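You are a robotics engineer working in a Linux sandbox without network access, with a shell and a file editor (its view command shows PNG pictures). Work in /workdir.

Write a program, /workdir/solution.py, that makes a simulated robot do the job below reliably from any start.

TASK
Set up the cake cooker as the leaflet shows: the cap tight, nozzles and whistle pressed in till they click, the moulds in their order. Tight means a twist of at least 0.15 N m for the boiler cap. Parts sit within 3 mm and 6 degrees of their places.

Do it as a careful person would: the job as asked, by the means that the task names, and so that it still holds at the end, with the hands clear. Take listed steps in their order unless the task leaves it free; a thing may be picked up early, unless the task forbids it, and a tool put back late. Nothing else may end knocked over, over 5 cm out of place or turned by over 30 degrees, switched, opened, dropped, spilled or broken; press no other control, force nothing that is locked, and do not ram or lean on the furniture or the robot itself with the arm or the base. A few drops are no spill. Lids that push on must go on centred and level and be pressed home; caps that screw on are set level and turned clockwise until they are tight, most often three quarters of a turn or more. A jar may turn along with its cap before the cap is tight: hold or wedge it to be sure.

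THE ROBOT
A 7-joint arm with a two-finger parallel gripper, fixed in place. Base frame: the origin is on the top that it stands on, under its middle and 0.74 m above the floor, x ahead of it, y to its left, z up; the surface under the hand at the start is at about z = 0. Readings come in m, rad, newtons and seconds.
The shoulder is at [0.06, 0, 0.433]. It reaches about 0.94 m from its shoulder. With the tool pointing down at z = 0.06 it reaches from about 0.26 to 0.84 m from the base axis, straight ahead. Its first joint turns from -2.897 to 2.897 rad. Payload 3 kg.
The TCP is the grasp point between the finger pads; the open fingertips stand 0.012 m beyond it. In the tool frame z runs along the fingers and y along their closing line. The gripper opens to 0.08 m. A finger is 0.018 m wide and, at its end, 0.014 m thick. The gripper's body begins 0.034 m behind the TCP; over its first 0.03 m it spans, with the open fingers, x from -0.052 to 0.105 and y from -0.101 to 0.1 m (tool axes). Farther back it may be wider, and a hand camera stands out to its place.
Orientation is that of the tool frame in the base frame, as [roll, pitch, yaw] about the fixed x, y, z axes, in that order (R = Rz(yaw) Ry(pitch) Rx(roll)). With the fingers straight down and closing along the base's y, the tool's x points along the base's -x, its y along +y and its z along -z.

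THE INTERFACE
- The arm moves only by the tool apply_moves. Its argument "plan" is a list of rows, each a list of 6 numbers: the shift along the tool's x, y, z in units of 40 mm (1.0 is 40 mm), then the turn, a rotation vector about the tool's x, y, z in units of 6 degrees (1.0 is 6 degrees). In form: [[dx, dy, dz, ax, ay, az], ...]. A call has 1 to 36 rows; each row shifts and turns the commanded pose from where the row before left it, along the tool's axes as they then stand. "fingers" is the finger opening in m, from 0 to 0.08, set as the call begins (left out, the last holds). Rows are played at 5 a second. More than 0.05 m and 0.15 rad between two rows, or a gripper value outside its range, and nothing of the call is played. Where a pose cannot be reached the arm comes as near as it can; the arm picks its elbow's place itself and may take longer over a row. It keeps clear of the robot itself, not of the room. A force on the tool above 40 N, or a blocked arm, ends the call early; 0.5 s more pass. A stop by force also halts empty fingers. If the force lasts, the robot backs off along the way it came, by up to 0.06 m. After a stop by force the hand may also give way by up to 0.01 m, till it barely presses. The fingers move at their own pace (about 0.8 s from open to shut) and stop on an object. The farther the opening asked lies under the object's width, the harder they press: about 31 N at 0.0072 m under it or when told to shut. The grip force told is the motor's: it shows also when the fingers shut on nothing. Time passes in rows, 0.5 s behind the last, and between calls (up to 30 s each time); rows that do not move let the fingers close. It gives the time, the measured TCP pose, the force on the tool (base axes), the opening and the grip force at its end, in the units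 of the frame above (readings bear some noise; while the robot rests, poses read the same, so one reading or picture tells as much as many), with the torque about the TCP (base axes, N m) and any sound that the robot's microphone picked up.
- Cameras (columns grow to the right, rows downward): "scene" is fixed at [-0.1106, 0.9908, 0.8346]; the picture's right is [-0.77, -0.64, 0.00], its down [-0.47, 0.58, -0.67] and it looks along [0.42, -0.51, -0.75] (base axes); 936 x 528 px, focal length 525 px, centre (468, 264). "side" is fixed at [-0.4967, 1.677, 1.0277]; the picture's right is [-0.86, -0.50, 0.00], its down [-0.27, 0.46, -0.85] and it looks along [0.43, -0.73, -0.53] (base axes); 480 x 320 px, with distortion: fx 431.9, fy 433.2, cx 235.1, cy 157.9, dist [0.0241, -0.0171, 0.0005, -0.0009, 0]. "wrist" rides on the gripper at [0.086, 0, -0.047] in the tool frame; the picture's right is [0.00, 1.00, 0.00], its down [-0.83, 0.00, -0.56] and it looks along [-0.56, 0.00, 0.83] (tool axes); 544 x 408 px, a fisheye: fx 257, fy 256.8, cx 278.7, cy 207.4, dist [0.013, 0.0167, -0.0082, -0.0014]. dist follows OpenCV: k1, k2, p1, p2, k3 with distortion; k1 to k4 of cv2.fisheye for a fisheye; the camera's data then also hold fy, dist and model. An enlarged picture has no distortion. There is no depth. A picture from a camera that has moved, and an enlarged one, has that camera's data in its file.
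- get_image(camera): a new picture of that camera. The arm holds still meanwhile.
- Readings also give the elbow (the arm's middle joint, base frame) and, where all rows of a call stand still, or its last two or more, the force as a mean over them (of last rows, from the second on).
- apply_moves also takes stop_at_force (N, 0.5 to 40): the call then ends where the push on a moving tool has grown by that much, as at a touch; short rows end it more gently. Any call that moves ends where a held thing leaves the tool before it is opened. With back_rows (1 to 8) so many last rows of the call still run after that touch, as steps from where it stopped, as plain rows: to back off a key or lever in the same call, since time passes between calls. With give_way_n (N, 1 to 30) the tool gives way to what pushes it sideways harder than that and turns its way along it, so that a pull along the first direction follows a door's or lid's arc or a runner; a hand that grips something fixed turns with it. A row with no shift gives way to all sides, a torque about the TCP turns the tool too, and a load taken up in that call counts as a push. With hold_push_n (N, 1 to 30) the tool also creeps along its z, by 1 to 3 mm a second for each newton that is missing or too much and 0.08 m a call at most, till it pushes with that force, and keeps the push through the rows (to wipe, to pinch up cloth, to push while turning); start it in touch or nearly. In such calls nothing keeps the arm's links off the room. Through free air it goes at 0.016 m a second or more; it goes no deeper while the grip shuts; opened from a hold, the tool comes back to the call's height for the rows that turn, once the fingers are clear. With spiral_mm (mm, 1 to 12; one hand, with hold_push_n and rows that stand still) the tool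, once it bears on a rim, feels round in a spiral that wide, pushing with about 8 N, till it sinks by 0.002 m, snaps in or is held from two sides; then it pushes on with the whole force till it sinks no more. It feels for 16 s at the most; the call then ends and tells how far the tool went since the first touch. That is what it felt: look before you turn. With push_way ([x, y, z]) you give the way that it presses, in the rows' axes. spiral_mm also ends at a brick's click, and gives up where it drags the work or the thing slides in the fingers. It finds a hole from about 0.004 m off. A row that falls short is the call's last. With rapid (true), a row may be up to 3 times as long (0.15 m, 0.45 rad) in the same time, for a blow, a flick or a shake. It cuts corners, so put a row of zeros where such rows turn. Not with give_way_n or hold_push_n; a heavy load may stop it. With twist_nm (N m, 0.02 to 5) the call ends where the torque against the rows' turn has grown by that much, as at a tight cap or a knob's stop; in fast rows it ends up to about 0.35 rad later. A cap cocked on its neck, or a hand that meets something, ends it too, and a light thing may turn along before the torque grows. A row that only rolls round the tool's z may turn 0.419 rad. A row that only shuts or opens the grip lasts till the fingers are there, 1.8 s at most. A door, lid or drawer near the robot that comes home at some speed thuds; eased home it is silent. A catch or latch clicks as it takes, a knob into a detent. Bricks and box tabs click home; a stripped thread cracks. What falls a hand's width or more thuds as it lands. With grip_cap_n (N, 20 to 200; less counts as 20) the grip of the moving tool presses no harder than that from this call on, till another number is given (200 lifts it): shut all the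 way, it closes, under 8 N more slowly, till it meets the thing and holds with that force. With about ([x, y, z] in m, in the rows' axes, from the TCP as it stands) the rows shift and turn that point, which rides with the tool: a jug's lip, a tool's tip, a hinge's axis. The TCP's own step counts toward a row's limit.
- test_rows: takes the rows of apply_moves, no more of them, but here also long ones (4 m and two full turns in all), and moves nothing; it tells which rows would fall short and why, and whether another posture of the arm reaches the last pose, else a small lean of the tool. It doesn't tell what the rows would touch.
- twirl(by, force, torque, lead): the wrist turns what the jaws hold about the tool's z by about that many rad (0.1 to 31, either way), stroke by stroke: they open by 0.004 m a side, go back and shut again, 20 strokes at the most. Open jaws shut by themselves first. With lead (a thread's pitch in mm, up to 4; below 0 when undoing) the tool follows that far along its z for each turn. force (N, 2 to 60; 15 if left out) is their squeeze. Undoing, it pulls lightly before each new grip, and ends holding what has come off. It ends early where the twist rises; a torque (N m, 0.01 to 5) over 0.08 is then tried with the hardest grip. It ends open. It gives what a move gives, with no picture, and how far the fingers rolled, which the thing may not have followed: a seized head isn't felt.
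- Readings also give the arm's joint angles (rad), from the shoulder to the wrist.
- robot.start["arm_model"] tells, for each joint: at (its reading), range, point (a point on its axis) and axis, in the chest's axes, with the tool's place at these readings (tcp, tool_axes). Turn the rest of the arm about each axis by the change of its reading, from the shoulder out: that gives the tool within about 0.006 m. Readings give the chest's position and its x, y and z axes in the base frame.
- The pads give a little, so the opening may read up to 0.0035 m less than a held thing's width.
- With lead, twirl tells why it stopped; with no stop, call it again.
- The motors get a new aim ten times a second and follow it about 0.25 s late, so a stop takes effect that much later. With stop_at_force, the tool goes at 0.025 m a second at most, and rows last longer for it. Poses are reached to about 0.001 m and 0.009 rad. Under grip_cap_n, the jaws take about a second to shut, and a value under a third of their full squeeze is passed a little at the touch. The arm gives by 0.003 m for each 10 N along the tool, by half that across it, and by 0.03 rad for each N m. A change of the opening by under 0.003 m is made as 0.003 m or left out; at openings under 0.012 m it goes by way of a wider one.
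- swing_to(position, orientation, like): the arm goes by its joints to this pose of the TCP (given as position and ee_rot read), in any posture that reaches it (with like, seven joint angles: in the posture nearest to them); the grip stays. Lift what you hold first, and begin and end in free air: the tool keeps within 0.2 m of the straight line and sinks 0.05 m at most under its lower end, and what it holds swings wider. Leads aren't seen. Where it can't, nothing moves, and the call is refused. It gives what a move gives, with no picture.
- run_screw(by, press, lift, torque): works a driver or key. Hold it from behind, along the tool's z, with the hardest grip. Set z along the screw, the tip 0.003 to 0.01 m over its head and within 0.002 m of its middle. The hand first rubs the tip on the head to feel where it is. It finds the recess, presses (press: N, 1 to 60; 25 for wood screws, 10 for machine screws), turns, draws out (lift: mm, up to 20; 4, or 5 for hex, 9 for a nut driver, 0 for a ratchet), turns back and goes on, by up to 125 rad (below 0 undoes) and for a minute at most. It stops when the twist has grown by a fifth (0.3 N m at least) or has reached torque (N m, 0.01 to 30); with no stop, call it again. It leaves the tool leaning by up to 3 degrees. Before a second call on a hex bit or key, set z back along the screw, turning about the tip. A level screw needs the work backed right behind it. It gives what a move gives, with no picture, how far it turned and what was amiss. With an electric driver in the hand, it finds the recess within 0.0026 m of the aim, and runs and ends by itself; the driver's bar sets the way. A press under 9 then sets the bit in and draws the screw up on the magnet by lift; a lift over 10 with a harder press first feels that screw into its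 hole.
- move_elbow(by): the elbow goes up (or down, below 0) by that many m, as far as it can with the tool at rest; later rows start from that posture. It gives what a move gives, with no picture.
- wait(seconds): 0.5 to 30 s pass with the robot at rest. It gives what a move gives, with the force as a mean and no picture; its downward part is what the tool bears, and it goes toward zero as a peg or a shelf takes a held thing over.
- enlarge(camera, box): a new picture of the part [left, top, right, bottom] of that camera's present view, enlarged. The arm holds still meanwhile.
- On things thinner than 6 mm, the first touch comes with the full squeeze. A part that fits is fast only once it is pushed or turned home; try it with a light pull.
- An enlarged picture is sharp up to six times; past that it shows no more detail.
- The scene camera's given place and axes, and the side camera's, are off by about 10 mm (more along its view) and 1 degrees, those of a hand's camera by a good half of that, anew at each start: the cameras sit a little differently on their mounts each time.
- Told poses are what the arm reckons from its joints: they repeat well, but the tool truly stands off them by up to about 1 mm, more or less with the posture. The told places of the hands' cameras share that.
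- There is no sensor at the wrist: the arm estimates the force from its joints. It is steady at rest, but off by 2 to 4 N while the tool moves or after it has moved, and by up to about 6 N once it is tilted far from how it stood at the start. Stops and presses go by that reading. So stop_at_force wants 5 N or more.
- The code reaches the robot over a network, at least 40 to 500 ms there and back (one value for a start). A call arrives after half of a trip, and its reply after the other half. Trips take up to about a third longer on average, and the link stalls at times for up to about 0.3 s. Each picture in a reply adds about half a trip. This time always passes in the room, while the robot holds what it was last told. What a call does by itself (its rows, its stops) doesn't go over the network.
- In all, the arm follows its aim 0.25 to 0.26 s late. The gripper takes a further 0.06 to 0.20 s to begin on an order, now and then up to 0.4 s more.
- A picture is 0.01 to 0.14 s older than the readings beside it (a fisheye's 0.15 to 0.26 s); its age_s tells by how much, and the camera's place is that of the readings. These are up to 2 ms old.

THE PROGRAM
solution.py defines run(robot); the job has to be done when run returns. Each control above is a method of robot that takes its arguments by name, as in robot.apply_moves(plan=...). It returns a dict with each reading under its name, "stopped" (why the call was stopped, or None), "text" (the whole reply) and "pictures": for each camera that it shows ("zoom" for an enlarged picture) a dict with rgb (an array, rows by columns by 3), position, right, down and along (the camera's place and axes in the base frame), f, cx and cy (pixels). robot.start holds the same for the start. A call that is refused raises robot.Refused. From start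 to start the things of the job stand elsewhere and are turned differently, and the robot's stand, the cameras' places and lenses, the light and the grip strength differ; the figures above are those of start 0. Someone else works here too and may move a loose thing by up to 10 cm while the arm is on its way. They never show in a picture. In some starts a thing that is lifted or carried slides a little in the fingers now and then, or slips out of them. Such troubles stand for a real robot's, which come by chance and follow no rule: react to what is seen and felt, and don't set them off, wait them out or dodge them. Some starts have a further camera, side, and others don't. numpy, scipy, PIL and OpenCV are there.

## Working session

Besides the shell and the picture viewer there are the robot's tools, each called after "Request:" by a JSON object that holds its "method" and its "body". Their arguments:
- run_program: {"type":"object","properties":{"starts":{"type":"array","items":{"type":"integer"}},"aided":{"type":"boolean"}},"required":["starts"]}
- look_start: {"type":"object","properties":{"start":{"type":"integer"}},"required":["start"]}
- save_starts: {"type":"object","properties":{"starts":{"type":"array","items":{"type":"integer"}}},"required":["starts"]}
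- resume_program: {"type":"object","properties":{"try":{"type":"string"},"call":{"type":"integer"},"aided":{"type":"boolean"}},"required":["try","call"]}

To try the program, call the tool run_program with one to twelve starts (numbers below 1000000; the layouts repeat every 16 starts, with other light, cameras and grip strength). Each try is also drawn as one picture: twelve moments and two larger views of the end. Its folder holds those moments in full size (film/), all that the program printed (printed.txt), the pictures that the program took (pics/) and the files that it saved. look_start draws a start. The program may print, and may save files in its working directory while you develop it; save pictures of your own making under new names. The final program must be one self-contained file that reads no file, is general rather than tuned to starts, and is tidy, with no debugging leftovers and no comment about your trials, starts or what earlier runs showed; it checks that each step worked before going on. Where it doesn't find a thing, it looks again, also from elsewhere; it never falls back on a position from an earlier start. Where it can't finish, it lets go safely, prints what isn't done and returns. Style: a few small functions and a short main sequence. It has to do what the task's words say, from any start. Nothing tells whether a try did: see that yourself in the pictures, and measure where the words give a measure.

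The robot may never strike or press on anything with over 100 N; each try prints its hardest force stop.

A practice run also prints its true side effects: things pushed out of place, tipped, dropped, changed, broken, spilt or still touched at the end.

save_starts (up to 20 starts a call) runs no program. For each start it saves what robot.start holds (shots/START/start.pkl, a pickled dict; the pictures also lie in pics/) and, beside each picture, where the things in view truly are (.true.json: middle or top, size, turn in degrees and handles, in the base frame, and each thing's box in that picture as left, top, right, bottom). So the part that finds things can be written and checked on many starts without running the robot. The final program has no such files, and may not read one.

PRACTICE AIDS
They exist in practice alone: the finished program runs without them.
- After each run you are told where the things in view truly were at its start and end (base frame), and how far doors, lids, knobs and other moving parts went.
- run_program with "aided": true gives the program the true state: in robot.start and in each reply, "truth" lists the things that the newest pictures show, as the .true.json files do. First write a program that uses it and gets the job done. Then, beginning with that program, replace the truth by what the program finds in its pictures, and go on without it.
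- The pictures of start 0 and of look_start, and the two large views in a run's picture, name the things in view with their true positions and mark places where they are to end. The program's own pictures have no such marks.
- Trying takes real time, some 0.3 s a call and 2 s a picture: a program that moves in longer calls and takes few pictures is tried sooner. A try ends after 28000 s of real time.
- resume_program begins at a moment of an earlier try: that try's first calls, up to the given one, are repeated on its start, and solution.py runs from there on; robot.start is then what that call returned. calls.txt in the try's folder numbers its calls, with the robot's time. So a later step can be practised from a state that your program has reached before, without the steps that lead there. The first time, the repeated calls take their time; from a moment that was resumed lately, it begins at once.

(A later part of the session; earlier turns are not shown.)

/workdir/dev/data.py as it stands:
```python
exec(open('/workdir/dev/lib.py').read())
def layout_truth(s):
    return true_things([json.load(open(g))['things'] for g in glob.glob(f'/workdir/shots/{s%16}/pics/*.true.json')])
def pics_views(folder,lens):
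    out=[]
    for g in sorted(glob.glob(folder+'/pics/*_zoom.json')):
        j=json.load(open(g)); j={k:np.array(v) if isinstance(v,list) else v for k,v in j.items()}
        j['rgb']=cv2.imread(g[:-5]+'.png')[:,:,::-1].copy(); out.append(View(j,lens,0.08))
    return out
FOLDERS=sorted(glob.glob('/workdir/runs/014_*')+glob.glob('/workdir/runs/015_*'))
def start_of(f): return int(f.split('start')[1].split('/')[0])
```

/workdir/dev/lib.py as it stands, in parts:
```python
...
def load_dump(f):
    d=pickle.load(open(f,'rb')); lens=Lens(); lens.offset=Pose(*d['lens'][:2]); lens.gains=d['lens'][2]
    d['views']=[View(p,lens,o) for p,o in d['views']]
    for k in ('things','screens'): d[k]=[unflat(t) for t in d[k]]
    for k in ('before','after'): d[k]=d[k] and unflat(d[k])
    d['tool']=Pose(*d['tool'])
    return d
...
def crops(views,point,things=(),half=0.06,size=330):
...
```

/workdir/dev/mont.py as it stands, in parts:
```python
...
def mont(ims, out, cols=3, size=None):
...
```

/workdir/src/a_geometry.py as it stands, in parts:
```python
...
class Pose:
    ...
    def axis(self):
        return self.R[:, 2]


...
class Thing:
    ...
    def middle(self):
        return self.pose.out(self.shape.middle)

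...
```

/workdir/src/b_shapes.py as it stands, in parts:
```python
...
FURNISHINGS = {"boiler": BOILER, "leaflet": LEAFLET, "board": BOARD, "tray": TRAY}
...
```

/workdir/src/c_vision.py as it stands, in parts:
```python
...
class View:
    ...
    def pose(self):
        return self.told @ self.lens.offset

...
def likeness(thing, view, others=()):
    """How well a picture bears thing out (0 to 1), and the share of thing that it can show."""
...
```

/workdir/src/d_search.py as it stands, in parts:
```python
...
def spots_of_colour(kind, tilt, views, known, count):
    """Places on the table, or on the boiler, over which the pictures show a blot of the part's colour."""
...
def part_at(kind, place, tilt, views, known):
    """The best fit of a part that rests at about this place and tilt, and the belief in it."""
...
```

Request:
{"method": "run_program", "body": {"starts": [82,87,89,80,88,86], "aided": true}}

```text
start 82: the program ran to its end; ended at 711 s after 498 calls; force stops 0; side effects: none; picture: runs/018_start82/film.png
truly, at the start (base frame, m): cake boiler middle [0.292, 0.367, 0.05], turned -93.0 degrees; green bamboo mould middle [0.38, 0.07, 0.038], turned -90.0 degrees; mould lid middle [0.25, 0.15, 0.023], turned -90.0 degrees; pink bamboo mould middle [0.38, -0.01, 0.038], turned -90.0 degrees; mould lid middle [0.25, 0.07, 0.023], turned -90.0 degrees; yellow bamboo mould middle [0.417, 0.186, 0.038], turned -52.0 degrees; mould lid middle [0.25, -0.01, 0.023], turned -90.0 degrees; cake pusher middle [0.26, 0.707, 0.051], turned 80.0 degrees; steam nozzle middle [0.184, 0.802, 0.018], turned 175.0 degrees; steam nozzle middle [0.168, 0.682, 0.024], turned -180.0 degrees; steam nozzle middle [0.239, 0.622, 0.024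], turned 70.0 degrees; boiler cap middle [0.291, 0.546, 0.018], turned -94.0 degrees; bamboo whistle middle [0.395, 0.73, 0.059], turned -90.0 degrees; nozzle board middle [0.31, 0.65, 0.013], turned -90.0 degrees
truly, at the end (base frame, m): cake boiler middle [0.291, 0.367, 0.05], turned -94.0 degrees; green bamboo mould middle [0.264, 0.444, 0.136], turned -39.0 degrees; mould lid middle [0.264, 0.444, 0.177], turned 0.0 degrees; pink bamboo mould middle [0.259, 0.369, 0.136], turned -28.0 degrees; mould lid middle [0.259, 0.369, 0.177], turned -56.0 degrees; yellow bamboo mould middle [0.255, 0.294, 0.136], turned 5.0 degrees; mould lid middle [0.255, 0.294, 0.177], turned -30.0 degrees; cake pusher middle [0.337, 0.369, 0.127], turned 66.0 degrees; steam nozzle middle [0.254, 0.294, 0.102], turned 64.0 degrees; steam nozzle middle [0.259, 0.369, 0.102], turned 159.0 degrees; steam nozzle middle [0.264, 0.444, 0.102], turned 79.0 degrees; boiler cap middle [0.33, 0.284, 0.096], turned 117.0 degrees; bamboo whistle middle [0.343, 0.449, 0.135], turned -89.0 degrees; cake cooker leaflet middle [0.575, 0.345, 0.133], turned -89.0 degrees; nozzle board middle [0.31, 0.65, 0.013], turned -90.0 degrees; mould tray middle [0.31, 0.07, 0.007], turned -90.0 degrees
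TROUBLE the nozzle had to be set aside first [0.307 0.69  0.086] t 430.2
The cake cooker is set up.

start 87: the program ran to its end; ended at 789 s after 527 calls; force stops 0; side effects: none; picture: runs/018_start87/film.png
truly, at the start (base frame, m): cake boiler middle [0.27, 0.31, 0.05], turned -90.0 degrees; green bamboo mould middle [0.38, 0.02, 0.038], turned -90.0 degrees; mould lid middle [0.25, 0.1, 0.023], turned -90.0 degrees; pink bamboo mould middle [0.38, -0.06, 0.038], turned -90.0 degrees; mould lid middle [0.25, 0.02, 0.023], turned -90.0 degrees; yellow bamboo mould middle [0.408, 0.373, 0.034], turned -37.0 degrees; mould lid middle [0.25, -0.06, 0.023], turned -90.0 degrees; cake pusher middle [0.503, 0.7, 0.01], turned 83.0 degrees; steam nozzle middle [0.195, 0.71, 0.024], turned 77.0 degrees; steam nozzle middle [0.213, 0.636, 0.024], turned 161.0 degrees; steam nozzle middle [0.19, 0.533, 0.024], turned -175.0 degrees; boiler cap middle [0.432, 0.521, 0.018], turned 113.0 degrees; bamboo whistle middle [0.395, 0.68, 0.059], turned -90.0 degrees; nozzle board middle [0.31, 0.6, 0.013], turned -90.0 degrees
truly, at the end (base frame, m): cake boiler middle [0.269, 0.31, 0.05], turned -90.0 degrees; green bamboo mould middle [0.38, 0.02, 0.038], turned -90.0 degrees; mould lid middle [0.25, 0.1, 0.023], turned -90.0 degrees; pink bamboo mould middle [0.38, -0.06, 0.038], turned -90.0 degrees; mould lid middle [0.25, 0.02, 0.023], turned -90.0 degrees; yellow bamboo mould middle [0.408, 0.373, 0.034], turned -37.0 degrees; mould lid middle [0.25, -0.06, 0.023], turned -90.0 degrees; cake pusher middle [0.503, 0.7, 0.01], turned 83.0 degrees; steam nozzle middle [0.195, 0.71, 0.024], turned 77.0 degrees; steam nozzle middle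 [0.213, 0.636, 0.024], turned 161.0 degrees; steam nozzle middle [0.19, 0.533, 0.024], turned -175.0 degrees; boiler cap middle [0.313, 0.23, 0.096], turned 153.0 degrees; bamboo whistle middle [0.315, 0.395, 0.135], turned -101.0 degrees; nozzle board middle [0.31, 0.6, 0.013], turned -90.0 degrees; cake cooker leaflet middle [0.584, 0.281, 0.133], turned -91.0 degrees
TROUBLE no grip on the pusher fits [0.315 0.395 0.23 ] t 322.2
TROUBLE no grip on the pusher fits [0.434 0.592 0.238] t 342.1
TROUBLE no grip on the pusher fits [0.428 0.595 0.237] t 360.1
TROUBLE no grip on the pusher fits [0.434 0.592 0.238] t 378.5
TROUBLE no grip on the pusher fits [0.428 0.595 0.237] t 396.4
TROUBLE no grip on the pusher fits [0.434 0.591 0.238] t 414.8
TROUBLE no grip on the pusher fits [0.428 0.595 0.238] t 433.0
TROUBLE no grip on the pusher fits [0.434 0.592 0.238] t 451.1
TROUBLE no grip on the pusher fits [0.428 0.595 0.237] t 469.4
TROUBLE no grip on the pusher fits [0.435 0.591 0.237] t 487.2
TROUBLE no grip on the pusher fits [0.428 0.595 0.238] t 505.3
TROUBLE no grip on the pusher fits [0.434 0.592 0.238] t 523.3
TROUBLE no grip on the pusher fits [0.429 0.595 0.238] t 541.3
TROUBLE no grip on the pusher fits [0.434 0.592 0.238] t 560.1
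TROUBLE no grip on the pusher fits [0.428 0.595 0.237] t 578.7
TROUBLE no grip on the pusher fits [0.435 0.591 0.237] t 597.4
TROUBLE no grip on the pusher fits [0.429 0.595 0.238] t 616.0
TROUBLE no grip on the pusher fits [0.434 0.592 0.238] t 634.5
TROUBLE no grip on the pusher fits [0.429 0.595 0.238] t 653.3
TROUBLE no grip on the pusher fits [0.434 0.591 0.237] t 672.0
TROUBLE no grip on the pusher fits [0.43  0.595 0.237] t 691.0
TROUBLE no grip on the pusher fits [0.433 0.592 0.238] t 709.5
TROUBLE no grip on the pusher fits [0.429 0.594 0.238] t 727.6
TROUBLE no grip on the pusher fits [0.434 0.592 0.238] t 745.5
TROUBLE no grip on the pusher fits [0.429 0.594 0.237] t 763.8
TROUBLE no grip on the pusher fits [0.434 0.592 0.238] t 782.4
Gave up: no grip on the pusher fits. Not done: pusher, nozzle, nozzle, nozzle, green mould, pink mould, yellow mould, lid, lid, lid

start 89: the program ran to its end; ended at 540 s after 292 calls; force stops 0; side effects: none; picture: runs/018_start89/film.png
truly, at the start (base frame, m): cake boiler middle [0.277, 0.335, 0.05], turned 10.0 degrees; green bamboo mould middle [0.38, 0.02, 0.038], turned -90.0 degrees; mould lid middle [0.25, 0.1, 0.023], turned -90.0 degrees; pink bamboo mould middle [0.38, -0.06, 0.038], turned -90.0 degrees; mould lid middle [0.25, 0.02, 0.023], turned -90.0 degrees; yellow bamboo mould middle [0.365, 0.186, 0.034], turned -20.0 degrees; mould lid middle [0.25, -0.06, 0.023], turned -90.0 degrees; cake pusher middle [0.503, 0.64, 0.01], turned -98.0 degrees; steam nozzle middle [0.246, 0.736, 0.024], turned 136.0 degrees; steam nozzle middle [0.233, 0.569, 0.024], turned -170.0 degrees; steam nozzle middle [0.156, 0.75, 0.015], turned 179.0 degrees; boiler cap middle [0.418,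 0.505, 0.018], turned 6.0 degrees; bamboo whistle middle [0.395, 0.68, 0.059], turned -90.0 degrees; cake cooker leaflet middle [0.57, 0.31, 0.133], turned -90.0 degrees; nozzle board middle [0.31, 0.6, 0.013], turned -90.0 degrees; mould tray middle [0.31, 0.02, 0.007], turned -90.0 degrees
truly, at the end (base frame, m): cake boiler middle [0.276, 0.335, 0.05], turned 11.0 degrees; green bamboo mould middle [0.38, 0.02, 0.038], turned -90.0 degrees; mould lid middle [0.25, 0.1, 0.023], turned -90.0 degrees; pink bamboo mould middle [0.38, -0.06, 0.038], turned -90.0 degrees; mould lid middle [0.25, 0.02, 0.023], turned -90.0 degrees; yellow bamboo mould middle [0.365, 0.186, 0.034], turned -20.0 degrees; mould lid middle [0.25, -0.06, 0.023], turned -90.0 degrees; cake pusher middle [0.503, 0.64, 0.01], turned -98.0 degrees; steam nozzle middle [0.246, 0.736, 0.024], turned 136.0 degrees; steam nozzle middle [0.233, 0.569, 0.024], turned -170.0 degrees; steam nozzle middle [0.156, 0.75, 0.015], turned 179.0 degrees; boiler cap middle [0.347, 0.392, 0.096], turned 46.0 degrees; bamboo whistle middle [0.184, 0.364, 0.135], turned -79.0 degrees; nozzle board middle [0.31, 0.6, 0.013], turned -90.0 degrees; cake cooker leaflet middle [0.57, 0.31, 0.133], turned -90.0 degrees
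TROUBLE can't find a pusher [0.186 0.366 0.23 ] t 535.0
Gave up: can't find a pusher. Not done: pusher, nozzle, nozzle, nozzle, green mould, pink mould, yellow mould, lid, lid, lid

start 80: the program ran to its end; ended at 996 s after 543 calls; force stops 0; side effects: none; picture: runs/018_start80/film.png
truly, at the start (base frame, m): cake boiler middle [0.27, 0.41, 0.05], turned -90.0 degrees; green bamboo mould middle [0.38, 0.12, 0.038], turned -90.0 degrees; mould lid middle [0.25, 0.2, 0.023], turned -90.0 degrees; pink bamboo mould middle [0.38, 0.04, 0.038], turned -90.0 degrees; mould lid middle [0.25, 0.12, 0.023], turned -90.0 degrees; yellow bamboo mould middle [0.396, 0.37, 0.034], turned -117.0 degrees; mould lid middle [0.25, 0.04, 0.023], turned -90.0 degrees; cake pusher middle [0.278, 0.731, 0.051], turned -140.0 degrees; steam nozzle middle [0.165, 0.817, 0.024], turned 36.0 degrees; steam nozzle middle [0.173, 0.747, 0.024], turned -97.0 degrees; steam nozzle middle [0.192, 0.597, 0.024], turned -73.0 degrees; boiler cap middle [0.293, 0.581, 0.018], turned 7.0 degrees; bamboo whistle middle [0.395, 0.78, 0.059], turned -90.0 degrees; cake cooker leaflet middle [0.577, 0.404, 0.133], turned -90.0 degrees; mould tray middle [0.31, 0.12, 0.007], turned -90.0 degrees
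truly, at the end (base frame, m): cake boiler middle [0.269, 0.411, 0.05], turned -90.0 degrees; green bamboo mould middle [0.237, 0.487, 0.136], turned -40.0 degrees; mould lid middle [0.238, 0.486, 0.177], turned -60.0 degrees; pink bamboo mould middle [0.237, 0.411, 0.136], turned -29.0 degrees; mould lid middle [0.237, 0.411, 0.177], turned -49.0 degrees; yellow bamboo mould middle [0.237, 0.336, 0.136], turned -66.0 degrees; mould lid middle [0.237, 0.336, 0.177], turned -40.0 degrees; cake pusher middle [0.314, 0.415, 0.127], turned -151.0 degrees; steam nozzle middle [0.237, 0.336, 0.102], turned -119.0 degrees; steam nozzle middle [0.237, 0.411, 0.102], turned -136.0 degrees; steam nozzle middle [0.237, 0.486, 0.102], turned -84.0 degrees; boiler cap middle [0.313, 0.331, 0.096], turned 38.0 degrees; bamboo whistle middle [0.315, 0.496, 0.135], turned -90.0 degrees; cake cooker leaflet middle [0.577, 0.404, 0.133], turned -90.0 degrees; nozzle board middle [0.31, 0.7, 0.013], turned -90.0 degrees; mould tray middle [0.31, 0.12, 0.007], turned -90.0 degrees
TROUBLE out of reach, approached as far as the arm can [0.237 0.336 0.164] t 520.4
TROUBLE the nozzle had to be set aside first [0.323 0.623 0.088] t 619.1
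The cake cooker is set up.

start 88: the program ran to its end; ended at 634 s after 467 calls; force stops 0; side effects: none; picture: runs/018_start88/film.png
truly, at the start (base frame, m): cake boiler middle [0.274, 0.265, 0.05], turned -169.0 degrees; green bamboo mould middle [0.38, -0.03, 0.038], turned -90.0 degrees; mould lid middle [0.25, 0.05, 0.023], turned -90.0 degrees; pink bamboo mould middle [0.38, -0.11, 0.038], turned -90.0 degrees; mould lid middle [0.25, -0.03, 0.023], turned -90.0 degrees; yellow bamboo mould middle [0.404, 0.063, 0.038], turned -147.0 degrees; mould lid middle [0.25, -0.11, 0.023], turned -90.0 degrees; cake pusher middle [0.311, 0.53, 0.051], turned -165.0 degrees; steam nozzle middle [0.122, 0.582, 0.015], turned -7.0 degrees; steam nozzle middle [0.197, 0.651, 0.024], turned 158.0 degrees; steam nozzle middle [0.124, 0.647, 0.015], turned -17.0 degrees; boiler cap middle [0.274, 0.467, 0.018], turned 158.0 degrees; bamboo whistle middle [0.381, 0.617, 0.059], turned -90.0 degrees; nozzle board middle [0.296, 0.538, 0.013], turned -90.0 degrees
truly, at the end (base frame, m): cake boiler middle [0.274, 0.264, 0.05], turned -169.0 degrees; green bamboo mould middle [0.342, 0.31, 0.136], turned -41.0 degrees; mould lid middle [0.341, 0.31, 0.177], turned -31.0 degrees; pink bamboo mould middle [0.268, 0.296, 0.136], turned -58.0 degrees; mould lid middle [0.268, 0.296, 0.177], turned -20.0 degrees; yellow bamboo mould middle [0.194, 0.281, 0.136], turned -97.0 degrees; mould lid middle [0.195, 0.281, 0.177], turned 1.0 degrees; cake pusher middle [0.288, 0.219, 0.127], turned 177.0 degrees; steam nozzle middle [0.341, 0.31, 0.102], turned -78.0 degrees; steam nozzle middle [0.268, 0.296, 0.102], turned 20.0 degrees;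 steam nozzle middle [0.194, 0.281, 0.102], turned -88.0 degrees; boiler cap middle [0.204, 0.205, 0.096], turned 18.0 degrees; bamboo whistle middle [0.366, 0.236, 0.135], turned -51.0 degrees; cake cooker leaflet middle [0.57, 0.26, 0.133], turned -90.0 degrees; nozzle board middle [0.296, 0.538, 0.013], turned -90.0 degrees; mould tray middle [0.31, -0.03, 0.007], turned -90.0 degrees
The cake cooker is set up.

start 86: the program ran to its end; ended at 672 s after 476 calls; force stops 0; side effects: none; picture: runs/018_start86/film.png
truly, at the start (base frame, m): cake boiler middle [0.274, 0.254, 0.05], turned -96.0 degrees; green bamboo mould middle [0.38, -0.03, 0.038], turned -90.0 degrees; mould lid middle [0.25, 0.05, 0.023], turned -90.0 degrees; pink bamboo mould middle [0.38, -0.11, 0.038], turned -90.0 degrees; mould lid middle [0.25, -0.03, 0.023], turned -90.0 degrees; yellow bamboo mould middle [0.357, 0.081, 0.038], turned -155.0 degrees; mould lid middle [0.25, -0.11, 0.023], turned -90.0 degrees; cake pusher middle [0.398, 0.676, 0.051], turned 140.0 degrees; steam nozzle middle [0.166, 0.619, 0.024], turned 159.0 degrees; steam nozzle middle [0.125, 0.404, 0.015], turned -180.0 degrees; steam nozzle middle [0.239, 0.441, 0.024], turned -174.0 degrees; boiler cap middle [0.41, 0.279, 0.009], turned -18.0 degrees; bamboo whistle middle [0.395, 0.63, 0.059], turned -90.0 degrees; cake cooker leaflet middle [0.578, 0.308, 0.133], turned -89.0 degrees; mould tray middle [0.31, -0.03, 0.007], turned -90.0 degrees
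truly, at the end (base frame, m): cake boiler middle [0.273, 0.254, 0.05], turned -96.0 degrees; green bamboo mould middle [0.249, 0.333, 0.136], turned -22.0 degrees; mould lid middle [0.25, 0.333, 0.177], turned -49.0 degrees; pink bamboo mould middle [0.243, 0.258, 0.136], turned -19.0 degrees; mould lid middle [0.241, 0.258, 0.177], turned -14.0 degrees; yellow bamboo mould middle [0.233, 0.185, 0.136], turned -105.0 degrees; mould lid middle [0.233, 0.184, 0.177], turned -18.0 degrees; cake pusher middle [0.319, 0.254, 0.127], turned 158.0 degrees; steam nozzle middle [0.233, 0.183, 0.102], turned 58.0 degrees; steam nozzle middle [0.242, 0.258, 0.102], turned 122.0 degrees; steam nozzle middle [0.25, 0.332, 0.102], turned -174.0 degrees; boiler cap middle [0.308, 0.17, 0.096], turned -42.0 degrees; bamboo whistle middle [0.329, 0.334, 0.135], turned -101.0 degrees; cake cooker leaflet middle [0.578, 0.308, 0.133], turned -89.0 degrees; nozzle board middle [0.31, 0.55, 0.013], turned -90.0 degrees; mould tray middle [0.31, -0.03, 0.007], turned -90.0 degrees
The cake cooker is set up.
```

```bash
cd /workdir && grep -v '^      \. ' runs/018_start89/log.txt | grep -v 'dump\|stroke\|examine\|boiler \[' | cut -c1-150 | head -60; grep -E "pusher" runs/018_start87/log.txt | head -12 | cut -c1-150; echo; awk '/plan nozzle/{n++} n>=3' runs/018_start80/log.txt | awk '/STEP green/{exit} {print}' | grep -v 'dump' | cut -c1-210 | head -70
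```

```text
   leaflet [ 0.4742  0.3083 -0.    ] -90.3 0.66
   board [ 0.3121  0.597  -0.    ] -90.0 0.49
   tray [0.3099 0.0201 0.    ] 90.0 0.67
   lens [-3.4 -3.4  4.5] [-0.45 -0.1  -0.67] [0.2771 0.3353 0.    ]
   found cap [0.4189 0.5052 0.0185] 0 0.84 False
   found yellow mould [0.3652 0.1861 0.0341] 0 0.83 False
   found lid [ 0.2505 -0.0596  0.022 ] 0 0.81 False
   found green mould [0.3807 0.0202 0.0382] 0 0.81 False
   found nozzle [0.2338 0.5691 0.0239] 0 0.81 False
   found lid [0.2508 0.0202 0.0222] 0 0.8 False
   found lid [0.2507 0.1001 0.022 ] 0 0.79 False
   found whistle [0.3961 0.6804 0.0591] 0 0.76 False
   found nozzle [0.1565 0.7508 0.0141] 0 0.73 False
   found nozzle [0.2469 0.7366 0.0232] 0 0.72 False
   found pink mould [ 0.3808 -0.0597  0.0385] 0 0.71 False
   found pusher [0.5039 0.6413 0.0084] 81 0.45 False
   LACKING ['pusher']
   look about [0.504 0.641 0.008]
   found pusher [0.5022 0.6367 0.0107] 86 0.36 True
   LACKING ['pusher']
   LACKING ['pusher']
   look about [0.277 0.335 0.042]
   found pusher [0.5032 0.635  0.0071] 84 0.31 False
   LACKING ['pusher']
   look about [0.311 0.6   0.004]
   found pusher [0.5031 0.6408 0.0086] 81 0.45 False
   LACKING ['pusher']
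   look about [0.309 0.019 0.002]
   tray [ 0.3098  0.0175 -0.    ] 90.0 0.65
   LACKING ['pusher']
   found pusher [0.503  0.6421 0.009 ] 82 0.55 False
   LACKING ['pusher']
   STEP cap t 222.0 cpu 37
   plan cap False 0.04 [ 0.95  0.62  0.02 -0.    0.    0.55] [ 0.94  0.49  0.11  0.   -0.   -0.17] best 0.04
   lowered True [ 0.2  0.4 -0.2]
   STEP cap t 264.5 cpu 39
   STEP whistle t 494.3 cpu 40
   plan whistle False 0.06 [ 1.11  0.76  0.09 -0.   -0.17  0.02] [ 1.24  0.39  0.17  0.01 -0.17 -0.04] best 0.06
   lowered True [0.1 0.2 1. ]
   pressed [-0.3  0.1 -0.1] snap
   STEP pusher t 535.0 cpu 41
   TROUBLE can't find a pusher [0.186 0.366 0.23 ] t 535.0
   found pusher [0.5005 0.7004 0.0104] 84 0.49 False
   LACKING ['pusher']
   found pusher [0.5011 0.6987 0.0113] 86 0.69 True
   STEP pusher t 322.2 cpu 25
   TROUBLE no grip on the pusher fits [0.315 0.395 0.23 ] t 322.2
   found pusher [0.5002 0.6991 0.0112] 83 0.66 True
   STEP pusher t 342.1 cpu 28
   TROUBLE no grip on the pusher fits [0.434 0.592 0.238] t 342.1
   found pusher [0.5006 0.6989 0.0106] 84 0.64 True
   STEP pusher t 360.1 cpu 32
   TROUBLE no grip on the pusher fits [0.428 0.595 0.237] t 360.1
   found pusher [0.5014 0.7003 0.0069] 85 0.57 True

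   plan nozzle False 1.99 [ 1.44  0.82  0.04  0.   -0.52 -0.  ] [ 1.09  0.38  0.12 -0.51 -0.1   1.38] best 1.98
      . t=489.4 n=3 {'fingers': 0.0382} p=[0.2367, 0.411, 0.1765] F=[-0.4, -0.6, -0.2] T=[-0.09, 0.03, 0.15] w=0.037 q=[2.1, 0.4, -0.7, 2.6, 0.6, 0.2, 0.2] 
      . t=493.0 n=13  p=[0.1639, 0.8177, 0.1363] F=[-0.2, 0.6, 0.2] T=[-0.07, 0.01, 0.18] w=0.037 q=[1.6, 1.2, -0.2, 1.2, 0.5, 0.3, -0.3] 
      . t=494.4 n=2  p=[0.1641, 0.8181, 0.1055] F=[-1.2, 0.6, 1.0] T=[0.07, -0.15, 0.23] w=0.037 q=[1.6, 1.2, -0.2, 1.2, 0.5, 0.3, -0.3] 
   examine nozzle [ 0.22 -0.42 -0.13] tilt 0.0 0.0 belief 0.85
      . t=497.2 n=2  p=[0.1651, 0.8174, 0.0654] F=[2.5, -0.3, -0.8] T=[0.24, 0.37, 0.33] w=0.037 q=[1.6, 1.3, -0.2, 1.1, 0.5, 0.2, -0.3] 
      . t=498.8 n=3  p=[0.1641, 0.8176, 0.0659] F=[-0.6, 0.7, 1.0] T=[-0.11, 0.16, 0.28] w=0.037 q=[1.6, 1.3, -0.2, 1.1, 0.5, 0.2, -0.3] 
      . t=500.4 n=3  p=[0.1646, 0.8177, 0.066] F=[-0.2, 0.3, 0.4] T=[0.14, 0.17, 0.13] w=0.037 q=[1.6, 1.3, -0.2, 1.1, 0.5, 0.2, -0.3] 
      . t=501.9 n=3  p=[0.1645, 0.8177, 0.0658] F=[-0.5, 0.7, -0.1] T=[-0.04, 0.05, 0.14] w=0.037 q=[1.6, 1.3, -0.2, 1.1, 0.5, 0.3, -0.3] 
      . t=504.1 n=6 {'stop_at_force': 8} p=[0.1648, 0.8171, 0.0405] F=[-0.8, -0.9, 1.3] T=[-0.05, 0.05, 0.13] w=0.037 q=[1.6, 1.4, -0.2, 1.0, 0.5, 0.3, -0.3] 
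      . t=505.7 n=3  p=[0.1642, 0.8173, 0.0406] F=[-0.9, 0.4, 1.1] T=[-0.12, -0.03, 0.09] w=0.037 q=[1.6, 1.4, -0.2, 1.0, 0.5, 0.2, -0.3] 
      . t=507.6 n=3 {'fingers': 0.0} p=[0.1642, 0.8173, 0.0406] F=[-1.0, 0.7, 1.1] T=[-0.06, 0.0, 0.13] w=0.0272 q=[1.6, 1.4, -0.2, 1.0, 0.5, 0.2, -0.3] 
      . t=509.1 n=3  p=[0.164, 0.8165, 0.0699] F=[-0.5, 1.1, -0.7] T=[0.04, 0.04, 0.1] w=0.0272 q=[1.6, 1.3, -0.2, 1.1, 0.5, 0.2, -0.3] 
      . t=510.7 n=2  p=[0.1645, 0.8177, 0.0764] F=[1.4, 1.8, 0.2] T=[-0.17, 0.15, 0.16] w=0.0272 q=[1.6, 1.3, -0.2, 1.1, 0.5, 0.2, -0.3] 
      . t=517.5 n=23  p=[0.2371, 0.3357, 0.1721] F=[2.6, -0.7, -1.3] T=[0.02, 0.19, 0.15] w=0.0272 q=[2.5, 0.5, -1.2, 2.8, -0.5, 0.2, 2.1] 
   examine nozzle [ 0.08  0.24 -0.6 ] tilt 0.3 1.4 belief 0.57
   boiler [-0.51  0.28 -0.  ] 0.62
      . t=520.4 n=2  p=[0.237, 0.3364, 0.1637] F=[1.1, -0.8, -1.0] T=[-0.07, 0.22, 0.2] w=0.0272 q=[2.4, 0.5, -1.1, 2.8, -0.4, 0.2, 2.1] {'out of reach, approached as far as the arm can': "row 1 (row 1: the arm
   TROUBLE out of reach, approached as far as the arm can [0.237 0.336 0.164] t 520.4
      . t=521.8 n=2  p=[0.2368, 0.3365, 0.1638] F=[1.1, -0.8, -1.0] T=[-0.06, 0.22, 0.19] w=0.0272 q=[2.4, 0.5, -1.1, 2.8, -0.4, 0.2, 2.1] 
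      . t=523.3 n=2  p=[0.2365, 0.336, 0.1689] F=[1.2, -1.5, -1.9] T=[0.05, -0.02, 0.24] w=0.0272 q=[2.5, 0.5, -1.2, 2.8, -0.4, 0.2, 2.1] 
      . t=528.9 n=23  p=[0.1664, 0.8172, 0.0775] F=[-1.3, 1.0, -0.2] T=[0.04, -0.07, 0.18] w=0.0272 q=[1.3, 1.3, 0.2, 1.1, -0.5, 0.2, 0.3] 
      . t=530.3 n=2  p=[0.1639, 0.8168, 0.0764] F=[0.2, 1.1, -0.3] T=[-0.06, 0.19, 0.13] w=0.0272 q=[1.3, 1.3, 0.2, 1.1, -0.5, 0.2, 0.3] 
      . t=534.1 n=14 {'stop_at_force': 6} p=[0.1644, 0.8174, 0.0407] F=[0.5, 0.8, 1.4] T=[0.01, 0.19, 0.28] w=0.0272 q=[1.3, 1.4, 0.2, 1.0, -0.5, 0.2, 0.3] {'stopped': 'stopped in row 14: the force on the tool 
      . t=535.9 n=3 {'fingers': 0.0372} p=[0.1645, 0.8174, 0.0407] F=[0.9, 0.7, 0.9] T=[0.01, 0.18, 0.27] w=0.037 q=[1.3, 1.4, 0.2, 1.0, -0.5, 0.2, 0.3] 
      . t=537.4 n=3  p=[0.1645, 0.8175, 0.1005] F=[-0.9, 0.7, -1.9] T=[0.14, 0.11, 0.09] w=0.037 q=[1.3, 1.2, 0.2, 1.2, -0.5, 0.2, 0.3] 
   look about [0.237 0.336 0.164]
      . t=539.4 n=3 {'fingers': 0.08} p=[0.1642, 0.8174, 0.1009] F=[-0.8, 0.1, -1.1] T=[0.1, -0.03, 0.03] w=0.0801 q=[1.3, 1.2, 0.2, 1.2, -0.5, 0.2, 0.3] 
      . t=541.6 n=2  p=[0.1644, 0.8169, 0.1388] F=[-0.8, 0.5, -0.3] T=[0.1, 0.3, 0.1] w=0.0801 q=[1.3, 1.1, 0.2, 1.3, -0.5, 0.2, 0.3] 
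      . t=545.6 n=15  p=[0.2318, 0.3378, 0.3199] F=[-1.6, 0.3, 1.2] T=[-0.16, -0.08, 0.16] w=0.0801 q=[1.0, -0.3, 0.1, 2.8, 0.1, 0.7, 1.2] 
      . t=547.1 n=2  p=[0.23, 0.3366, 0.3217] F=[-0.3, 0.1, 0.8] T=[-0.07, -0.12, 0.09] w=0.0801 q=[1.0, -0.3, 0.1, 2.7, 0.1, 0.7, 1.2] 
      . t=552.7 n=16  p=[0.2401, 0.3308, 0.3215] F=[0.3, 0.3, -1.4] T=[0.07, 0.03, 0.1] w=0.0801 q=[1.3, -0.4, -0.2, 2.8, -0.1, 0.7, -0.8] 
      . t=558.4 n=16  p=[0.2409, 0.3415, 0.3215] F=[-1.9, 0.0, -1.7] T=[-0.02, -0.17, 0.16] w=0.0801 q=[1.6, -0.4, -0.6, 2.7, -0.3, 0.8, -2.8] 
   boiler [0.51 0.42 0.  ] 0.76
   verify pusher [-0.1 -0.2  0.7] 0.6 0.81 2.75
   found nozzle [0.164  0.8263 0.0178] 116 0.6 False
   STEP nozzle t 558.4 cpu 35
   plan nozzle True 4.4 [ 1.45  0.83  0.02 -0.15 -0.59 -3.16] [ 1.17  0.68  0.04 -0.49  0.2  -1.19] best 4.4
      . t=571.6 n=3 {'fingers': 0.0534} p=[0.2409, 0.3415, 0.3215] F=[-1.8, 0.1, -1.6] T=[-0.03, -0.16, 0.15] w=0.0529 q=[1.6, -0.4, -0.6, 2.7, -0.3, 0.8, -2.8] 
      . t=575.8 n=15  p=[0.1583, 0.8218, 0.1396] F=[-1.0, 0.2, 0.0] T=[0.12, 0.0, 0.02] w=0.0529 q=[1.7, 1.2, -0.3, 1.3, 0.2, 0.2, -3.2] 
      . t=577.4 n=3  p=[0.159, 0.8217, 0.0885] F=[0.1, -0.9, 1.2] T=[0.03, 0.25, 0.11] w=0.0529 q=[1.7, 1.3, -0.3, 1.2, 0.2, 0.1, -3.1] 
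   examine nozzle [ 0.87 -6.04  2.  ] tilt 115.7 122.0 belief 0.44
   plan nozzle True 4.11 [ 1.44  0.82  0.02 -0.21 -0.59 -3.05] [ 1.17  0.68  0.03 -0.64  0.18 -1.05] best 4.11
      . t=584.6 n=3 {'fingers': 0.0534} p=[0.1588, 0.8219, 0.0889] F=[0.2, -0.8, 1.5] T=[0.01, 0.26, 0.11] w=0.0529 q=[1.7, 1.3, -0.3, 1.2, 0.2, 0.1, -3.1] 
      . t=586.3 n=3  p=[0.1584, 0.8216, 0.1415] F=[-2.1, 0.3, 0.3] T=[0.15, -0.11, 0.11] w=0.0529 q=[1.7, 1.2, -0.3, 1.3, 0.2, 0.2, -3.1] 
      . t=587.7 n=2  p=[0.1601, 0.8185, 0.1418] F=[-1.2, 0.6, 0.7] T=[-0.04, 0.05, 0.08] w=0.0529 q=[1.8, 1.2, -0.4, 1.3, 0.3, 0.2, -3.0] 
      . t=589.3 n=3  p=[0.1601, 0.8175, 0.088] F=[-0.1, -1.0, 0.6] T=[0.24, 0.04, 0.23] w=0.0529 q=[1.8, 1.3, -0.4, 1.2, 0.2, 0.1, -3.0] 
   examine nozzle [-0.19  0.01  2.56] tilt 122.0 123.1 belief 0.39
      . t=592.2 n=2  p=[0.1574, 0.8192, 0.0515] F=[-0.2, -0.7, 0.2] T=[0.01, 0.25, 0.11] w=0.0529 q=[1.8, 1.5, -0.5, 1.0, 0.2, 0.3, -2.8] 
      . t=593.9 n=3  p=[0.1586, 0.8193, 0.0506] F=[0.1, 0.5, 1.8] T=[-0.03, 0.04, 0.16] w=0.0529 q=[1.8, 1.5, -0.5, 1.0, 0.2, 0.3, -2.8] 
      . t=595.5 n=3  p=[0.1587, 0.8193, 0.0506] F=[0.0, 0.5, 1.9] T=[-0.04, 0.04, 0.15] w=0.0529 q=[1.8, 1.5, -0.5, 1.0, 0.2, 0.3, -2.8] 
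      . t=597.1 n=3  p=[0.1578, 0.8187, 0.0516] F=[2.5, -0.1, -0.2] T=[0.01, 0.29, 0.36] w=0.0529 q=[1.8, 1.5, -0.5, 1.0, 0.2, 0.3, -2.8] 
      . t=599.3 n=6 {'stop_at_force': 8} p=[0.163, 0.8171, 0.0267] F=[1.8, 0.2, 0.8] T=[0.06, 0.22, 0.42] w=0.0529 q=[1.8, 1.6, -0.6, 0.9, 0.3, 0.3, -2.8] 
      . t=600.9 n=3  p=[0.1625, 0.8172, 0.0255] F=[1.6, -0.7, 1.8] T=[0.03, 0.13, 0.5] w=0.0529 q=[1.8, 1.6, -0.6, 0.9, 0.3, 0.3, -2.8] 
      . t=602.4 n=3  p=[0.1627, 0.8174, 0.0266] F=[0.3, 0.4, 0.9] T=[-0.05, -0.01, 0.29] w=0.0529 q=[1.8, 1.6, -0.6, 0.9, 0.3, 0.3, -2.8] 
      . t=604.2 n=3 {'fingers': 0.0} p=[0.1628, 0.8174, 0.0266] F=[0.3, 0.3, 0.9] T=[-0.04, -0.03, 0.29] w=0.042 q=[1.8, 1.6, -0.6, 0.9, 0.3, 0.3, -2.8] 
      . t=606.0 n=4  p=[0.1626, 0.8173, 0.0561] F=[-1.0, 0.3, 1.7] T=[-0.12, 0.09, 0.09] w=0.042 q=[1.8, 1.5, -0.5, 1.0, 0.3, 0.3, -2.8] 
      . t=607.5 n=2  p=[0.163, 0.8169, 0.0685] F=[-0.4, 1.3, 1.4] T=[-0.04, 0.07, 0.17] w=0.042 q=[1.8, 1.4, -0.5, 1.1, 0.2, 0.3, -2.8] 
      . t=611.9 n=17  p=[0.3259, 0.6235, 0.0699] F=[0.4, -1.0, -2.6] T=[0.13, -0.03, 0.21] w=0.042 q=[2.0, 1.5, -1.0, 1.3, 0.6, 1.1, -1.1] 
      . t=615.8 n=14 {'stop_at_force': 6} p=[0.3255, 0.6254, 0.0291] F=[1.7, -0.4, -0.3] T=[-0.02, 0.25, -0.04] w=0.042 q=[1.9, 1.5, -0.9, 1.2, 0.4, 1.1, -1.0] 
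      . t=617.5 n=3 {'fingers': 0.052000000000000005} p=[0.3253, 0.6256, 0.0297] F=[2.5, 0.4, 2.0] T=[0.04, 0.21, 0.0] w=0.0515 q=[1.9, 1.5, -0.9, 1.2, 0.4, 1.1, -1.0] 
      . t=619.1 n=3  p=[0.3228, 0.6226, 0.088] F=[0.3, -2.2, -1.5] T=[0.05, 0.04, 0.18] w=0.0518 q=[1.9, 1.4, -0.9, 1.3, 0.4, 1.1, -1.0] 
   TROUBLE the nozzle had to be set aside first [0.323 0.623 0.088] t 619.1
      . t=620.5 n=2  p=[0.3228, 0.6226, 0.088] F=[0.4, -2.3, -1.6] T=[0.05, 0.03, 0.19] w=0.0518 q=[1.9, 1.4, -0.9, 1.3, 0.4, 1.1, -1.0] 
      . t=622.3 n=3 {'fingers': 0.0618} p=[0.3228, 0.6226, 0.0879] F=[0.4, -2.3, -1.6] T=[0.05, 0.03, 0.18] w=0.0619 q=[1.9, 1.4, -0.9, 1.3, 0.4, 1.1, -1.0] 
      . t=623.9 n=3  p=[0.3195, 0.6202, 0.148] F=[1.5, -2.4, -1.9] T=[0.05, 0.08, 0.19] w=0.0619 q=[2.0, 1.3, -1.0, 1.4, 0.4, 1.1, -1.1] 
   look about [0.323 0.623 0.088]
      . t=625.7 n=3 {'fingers': 0.08} p=[0.3197, 0.6201, 0.1478] F=[1.6, -2.5, -1.9] T=[0.06, 0.08, 0.19] w=0.0798 q=[2.0, 1.3, -1.0, 1.4, 0.4, 1.1, -1.1] 
      . t=631.0 n=17  p=[0.3276, 0.6279, 0.247] F=[0.0, 0.6, 0.7] T=[0.03, -0.01, -0.05] w=0.0798 q=[1.6, 0.7, -0.5, 1.7, 0.4, 0.9, -3.2] 
      . t=636.6 n=16  p=[0.3252, 0.6166, 0.2462] F=[-1.6, -0.3, -1.3] T=[-0.06, -0.09, 0.1] w=0.0798 q=[1.8, 0.8, -0.8, 1.7, 0.7, 1.0, -1.3] 
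```

```bash
cd /workdir && cat dev/v8.py dev/t5.py; ls runs/018_start89/*.pkl runs/018_start87/*stock.pkl | head -40
```

```text
exec(open('/workdir/dev/data.py').read())
# usage: dump kind index-of-true
f='/workdir/runs/'+sys.argv[1]+'_stock.pkl'; d=load_dump(f); T=layout_truth(start_of(f)); F=[t for t in d['things'] if t.kind in FURNISHINGS]
ims=[]
for spec in sys.argv[2:]:
    k,x,y=spec.split(','); t=min([t for t in T if t.kind.startswith(k)],key=lambda t:np.linalg.norm(t.middle[:2]-[float(x),float(y)]))
    place=t.middle*[1,1,0]
    c=[c for tilt in sum(MARKS[t.kind][3],()) if abs(tilt-t.true_tilt)<16 for c in part_at(t.kind,place,tilt,d['views'],F)]
    s,g=max(c,key=lambda c:c[0]) if c else (0,t); print(t.kind,t.true_tilt,round(s,2),((g.middle-t.middle)/MM).round(1),round(g.tilt))
    print('  spots',[int(np.linalg.norm(p[:2]-place[:2])/MM) for p in spots_of_colour(t.kind,min(sum(MARKS[t.kind][3],()),key=lambda a:abs(a-t.true_tilt)),d['views'],F,12)])
    V=sorted([v for v in d['views'] if v.shows(t.middle[None])[0]],key=lambda v:np.linalg.norm(v.eye-place))[:6]
    print('  ',[np.round(likeness(g,v,F[:2]),2).tolist() for v in V])
    C=crops(V,t.middle,[g],0.045 if k!='pus' else 0.06,250); ims+=(C+[C[0]*0]*6)[:6]
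mont(ims,'/workdir/dev/m.png',6)
exec(open('/workdir/dev/data.py').read())
cv2.setNumThreads(1)
W=[s.kind for s in STEPS]
def match(p,T):
    t=min([t for t in T if t.kind==p.kind],key=lambda t:np.linalg.norm(t.middle-p.middle))
    return np.linalg.norm(t.middle-p.middle)<0.007 and abs(p.tilt-t.true_tilt)<9,t
def job(f):
    d=load_dump(f); T=layout_truth(start_of(f)); F=[t for t in d['things'] if t.kind in FURNISHINGS]; t0=time.time()
    R=find_parts(W,d['views'],F); P=[p for _,p in R]; [setattr(p,'score',s) for s,p in R]; good=[p for p in P if match(p,T)[0]]
    line=f'{f[14:-10]} {time.time()-t0:.0f}s ok={len(good)} '
    line+=' '.join(f'{p.kind[:3]}{p.score:.2f}' for p in sorted(good,key=lambda p:p.score)[:3])
    line+=' |'+''.join(f' BAD {p.kind[:3]} {p.score:.2f} t{p.tilt:.0f}/{match(p,T)[1].true_tilt} d{np.linalg.norm(match(p,T)[1].middle-p.middle)/MM:.0f}' for p in P if p not in good)
    if 'd001' in f: line+=''.join(f' MISS {t.kind[:3]} t{t.true_tilt} {t.middle.round(2)}' for t in T if t.kind in SHAPES and not any(match(p,T)[1] is t for p in good))
    rej=[(s,q) for s,q in sorted(find_parts.candidates,key=lambda c:-c[0]) if not match(q,T)[0]][:2]
    return line+' | false '+' '.join(f'{q.kind[:3]}{s:.2f} t{q.tilt:.0f} d{np.linalg.norm(match(q,T)[1].middle-q.middle)/MM:.0f}' for s,q in rej)
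files=[g for a in sys.argv[1:] for g in sorted(glob.glob('/workdir/runs/'+a))]
with multiprocessing.Pool(2) as p:
    for l in p.imap(job,files): print(l,flush=True)
runs/018_start87/d001_stock.pkl
runs/018_start87/d002_stock.pkl
runs/018_start87/d015_stock.pkl
runs/018_start87/d016_stock.pkl
runs/018_start87/d017_stock.pkl
runs/018_start87/d018_stock.pkl
runs/018_start87/d019_stock.pkl
runs/018_start87/d020_stock.pkl
runs/018_start87/d021_stock.pkl
runs/018_start87/d022_stock.pkl
runs/018_start87/d023_stock.pkl
runs/018_start87/d024_stock.pkl
runs/018_start87/d025_stock.pkl
runs/018_start87/d026_stock.pkl
runs/018_start87/d027_stock.pkl
runs/018_start87/d028_stock.pkl
runs/018_start87/d029_stock.pkl
runs/018_start87/d030_stock.pkl
runs/018_start87/d031_stock.pkl
runs/018_start87/d032_stock.pkl
runs/018_start87/d033_stock.pkl
runs/018_start87/d034_stock.pkl
runs/018_start87/d035_stock.pkl
runs/018_start87/d036_stock.pkl
runs/018_start87/d037_stock.pkl
runs/018_start87/d038_stock.pkl
runs/018_start87/d039_stock.pkl
runs/018_start89/d001_stock.pkl
runs/018_start89/d002_stock.pkl
runs/018_start89/d003_stock.pkl
runs/018_start89/d004_stock.pkl
runs/018_start89/d005_stock.pkl
runs/018_start89/d006_stock.pkl
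runs/018_start89/d007_stock.pkl
runs/018_start89/d008_examine.pkl
runs/018_start89/d009_examine.pkl
runs/018_start89/d010_boiler.pkl
runs/018_start89/d011_examine.pkl
runs/018_start89/d012_boiler.pkl
runs/018_start89/d013_examine.pkl
```

```bash
cd /workdir && cat > dev/v10.py <<'E'
exec(open('/workdir/dev/data.py').read())
# raw and overlay crops of a lying pusher
ims=[]
for name,pl in (('018_start89/d002',(0.503,0.64)),('018_start87/d002',(0.503,0.70))):
    d=load_dump('/workdir/runs/'+name+'_stock.pkl'); F=[t for t in d['things'] if t.kind in FURNISHINGS]; place=np.r_[pl,0]
    c=[c for p in spots_of_colour('pusher',84,d['views'],F,5) for c in part_at('pusher',p,84,d['views'],F)]
    s,g=max(c,key=lambda c:c[0]); print(round(s,2),g.middle.round(4),g.pose.axis.round(2),[np.round(likeness(g,v),2).tolist() for v in d['views']])
    for th in ([],[g]):
        C=crops(d['views'],place+[0,0,0.01],th,0.06,400); ims+=(C+[C[0]*0]*3)[:3]
mont(ims,'/workdir/dev/m.png',3)
E
python3 dev/v10.py
```

```text
0.4 [0.5022 0.6367 0.0107] [1.   0.05 0.07] [[0.49, 1.0], [0.4, 1.0], [0.4, 1.0]]
0.73 [0.5011 0.6987 0.0113] [1.   0.03 0.07] [[0.84, 1.0], [0.64, 1.0], [0.86, 1.0]]
```

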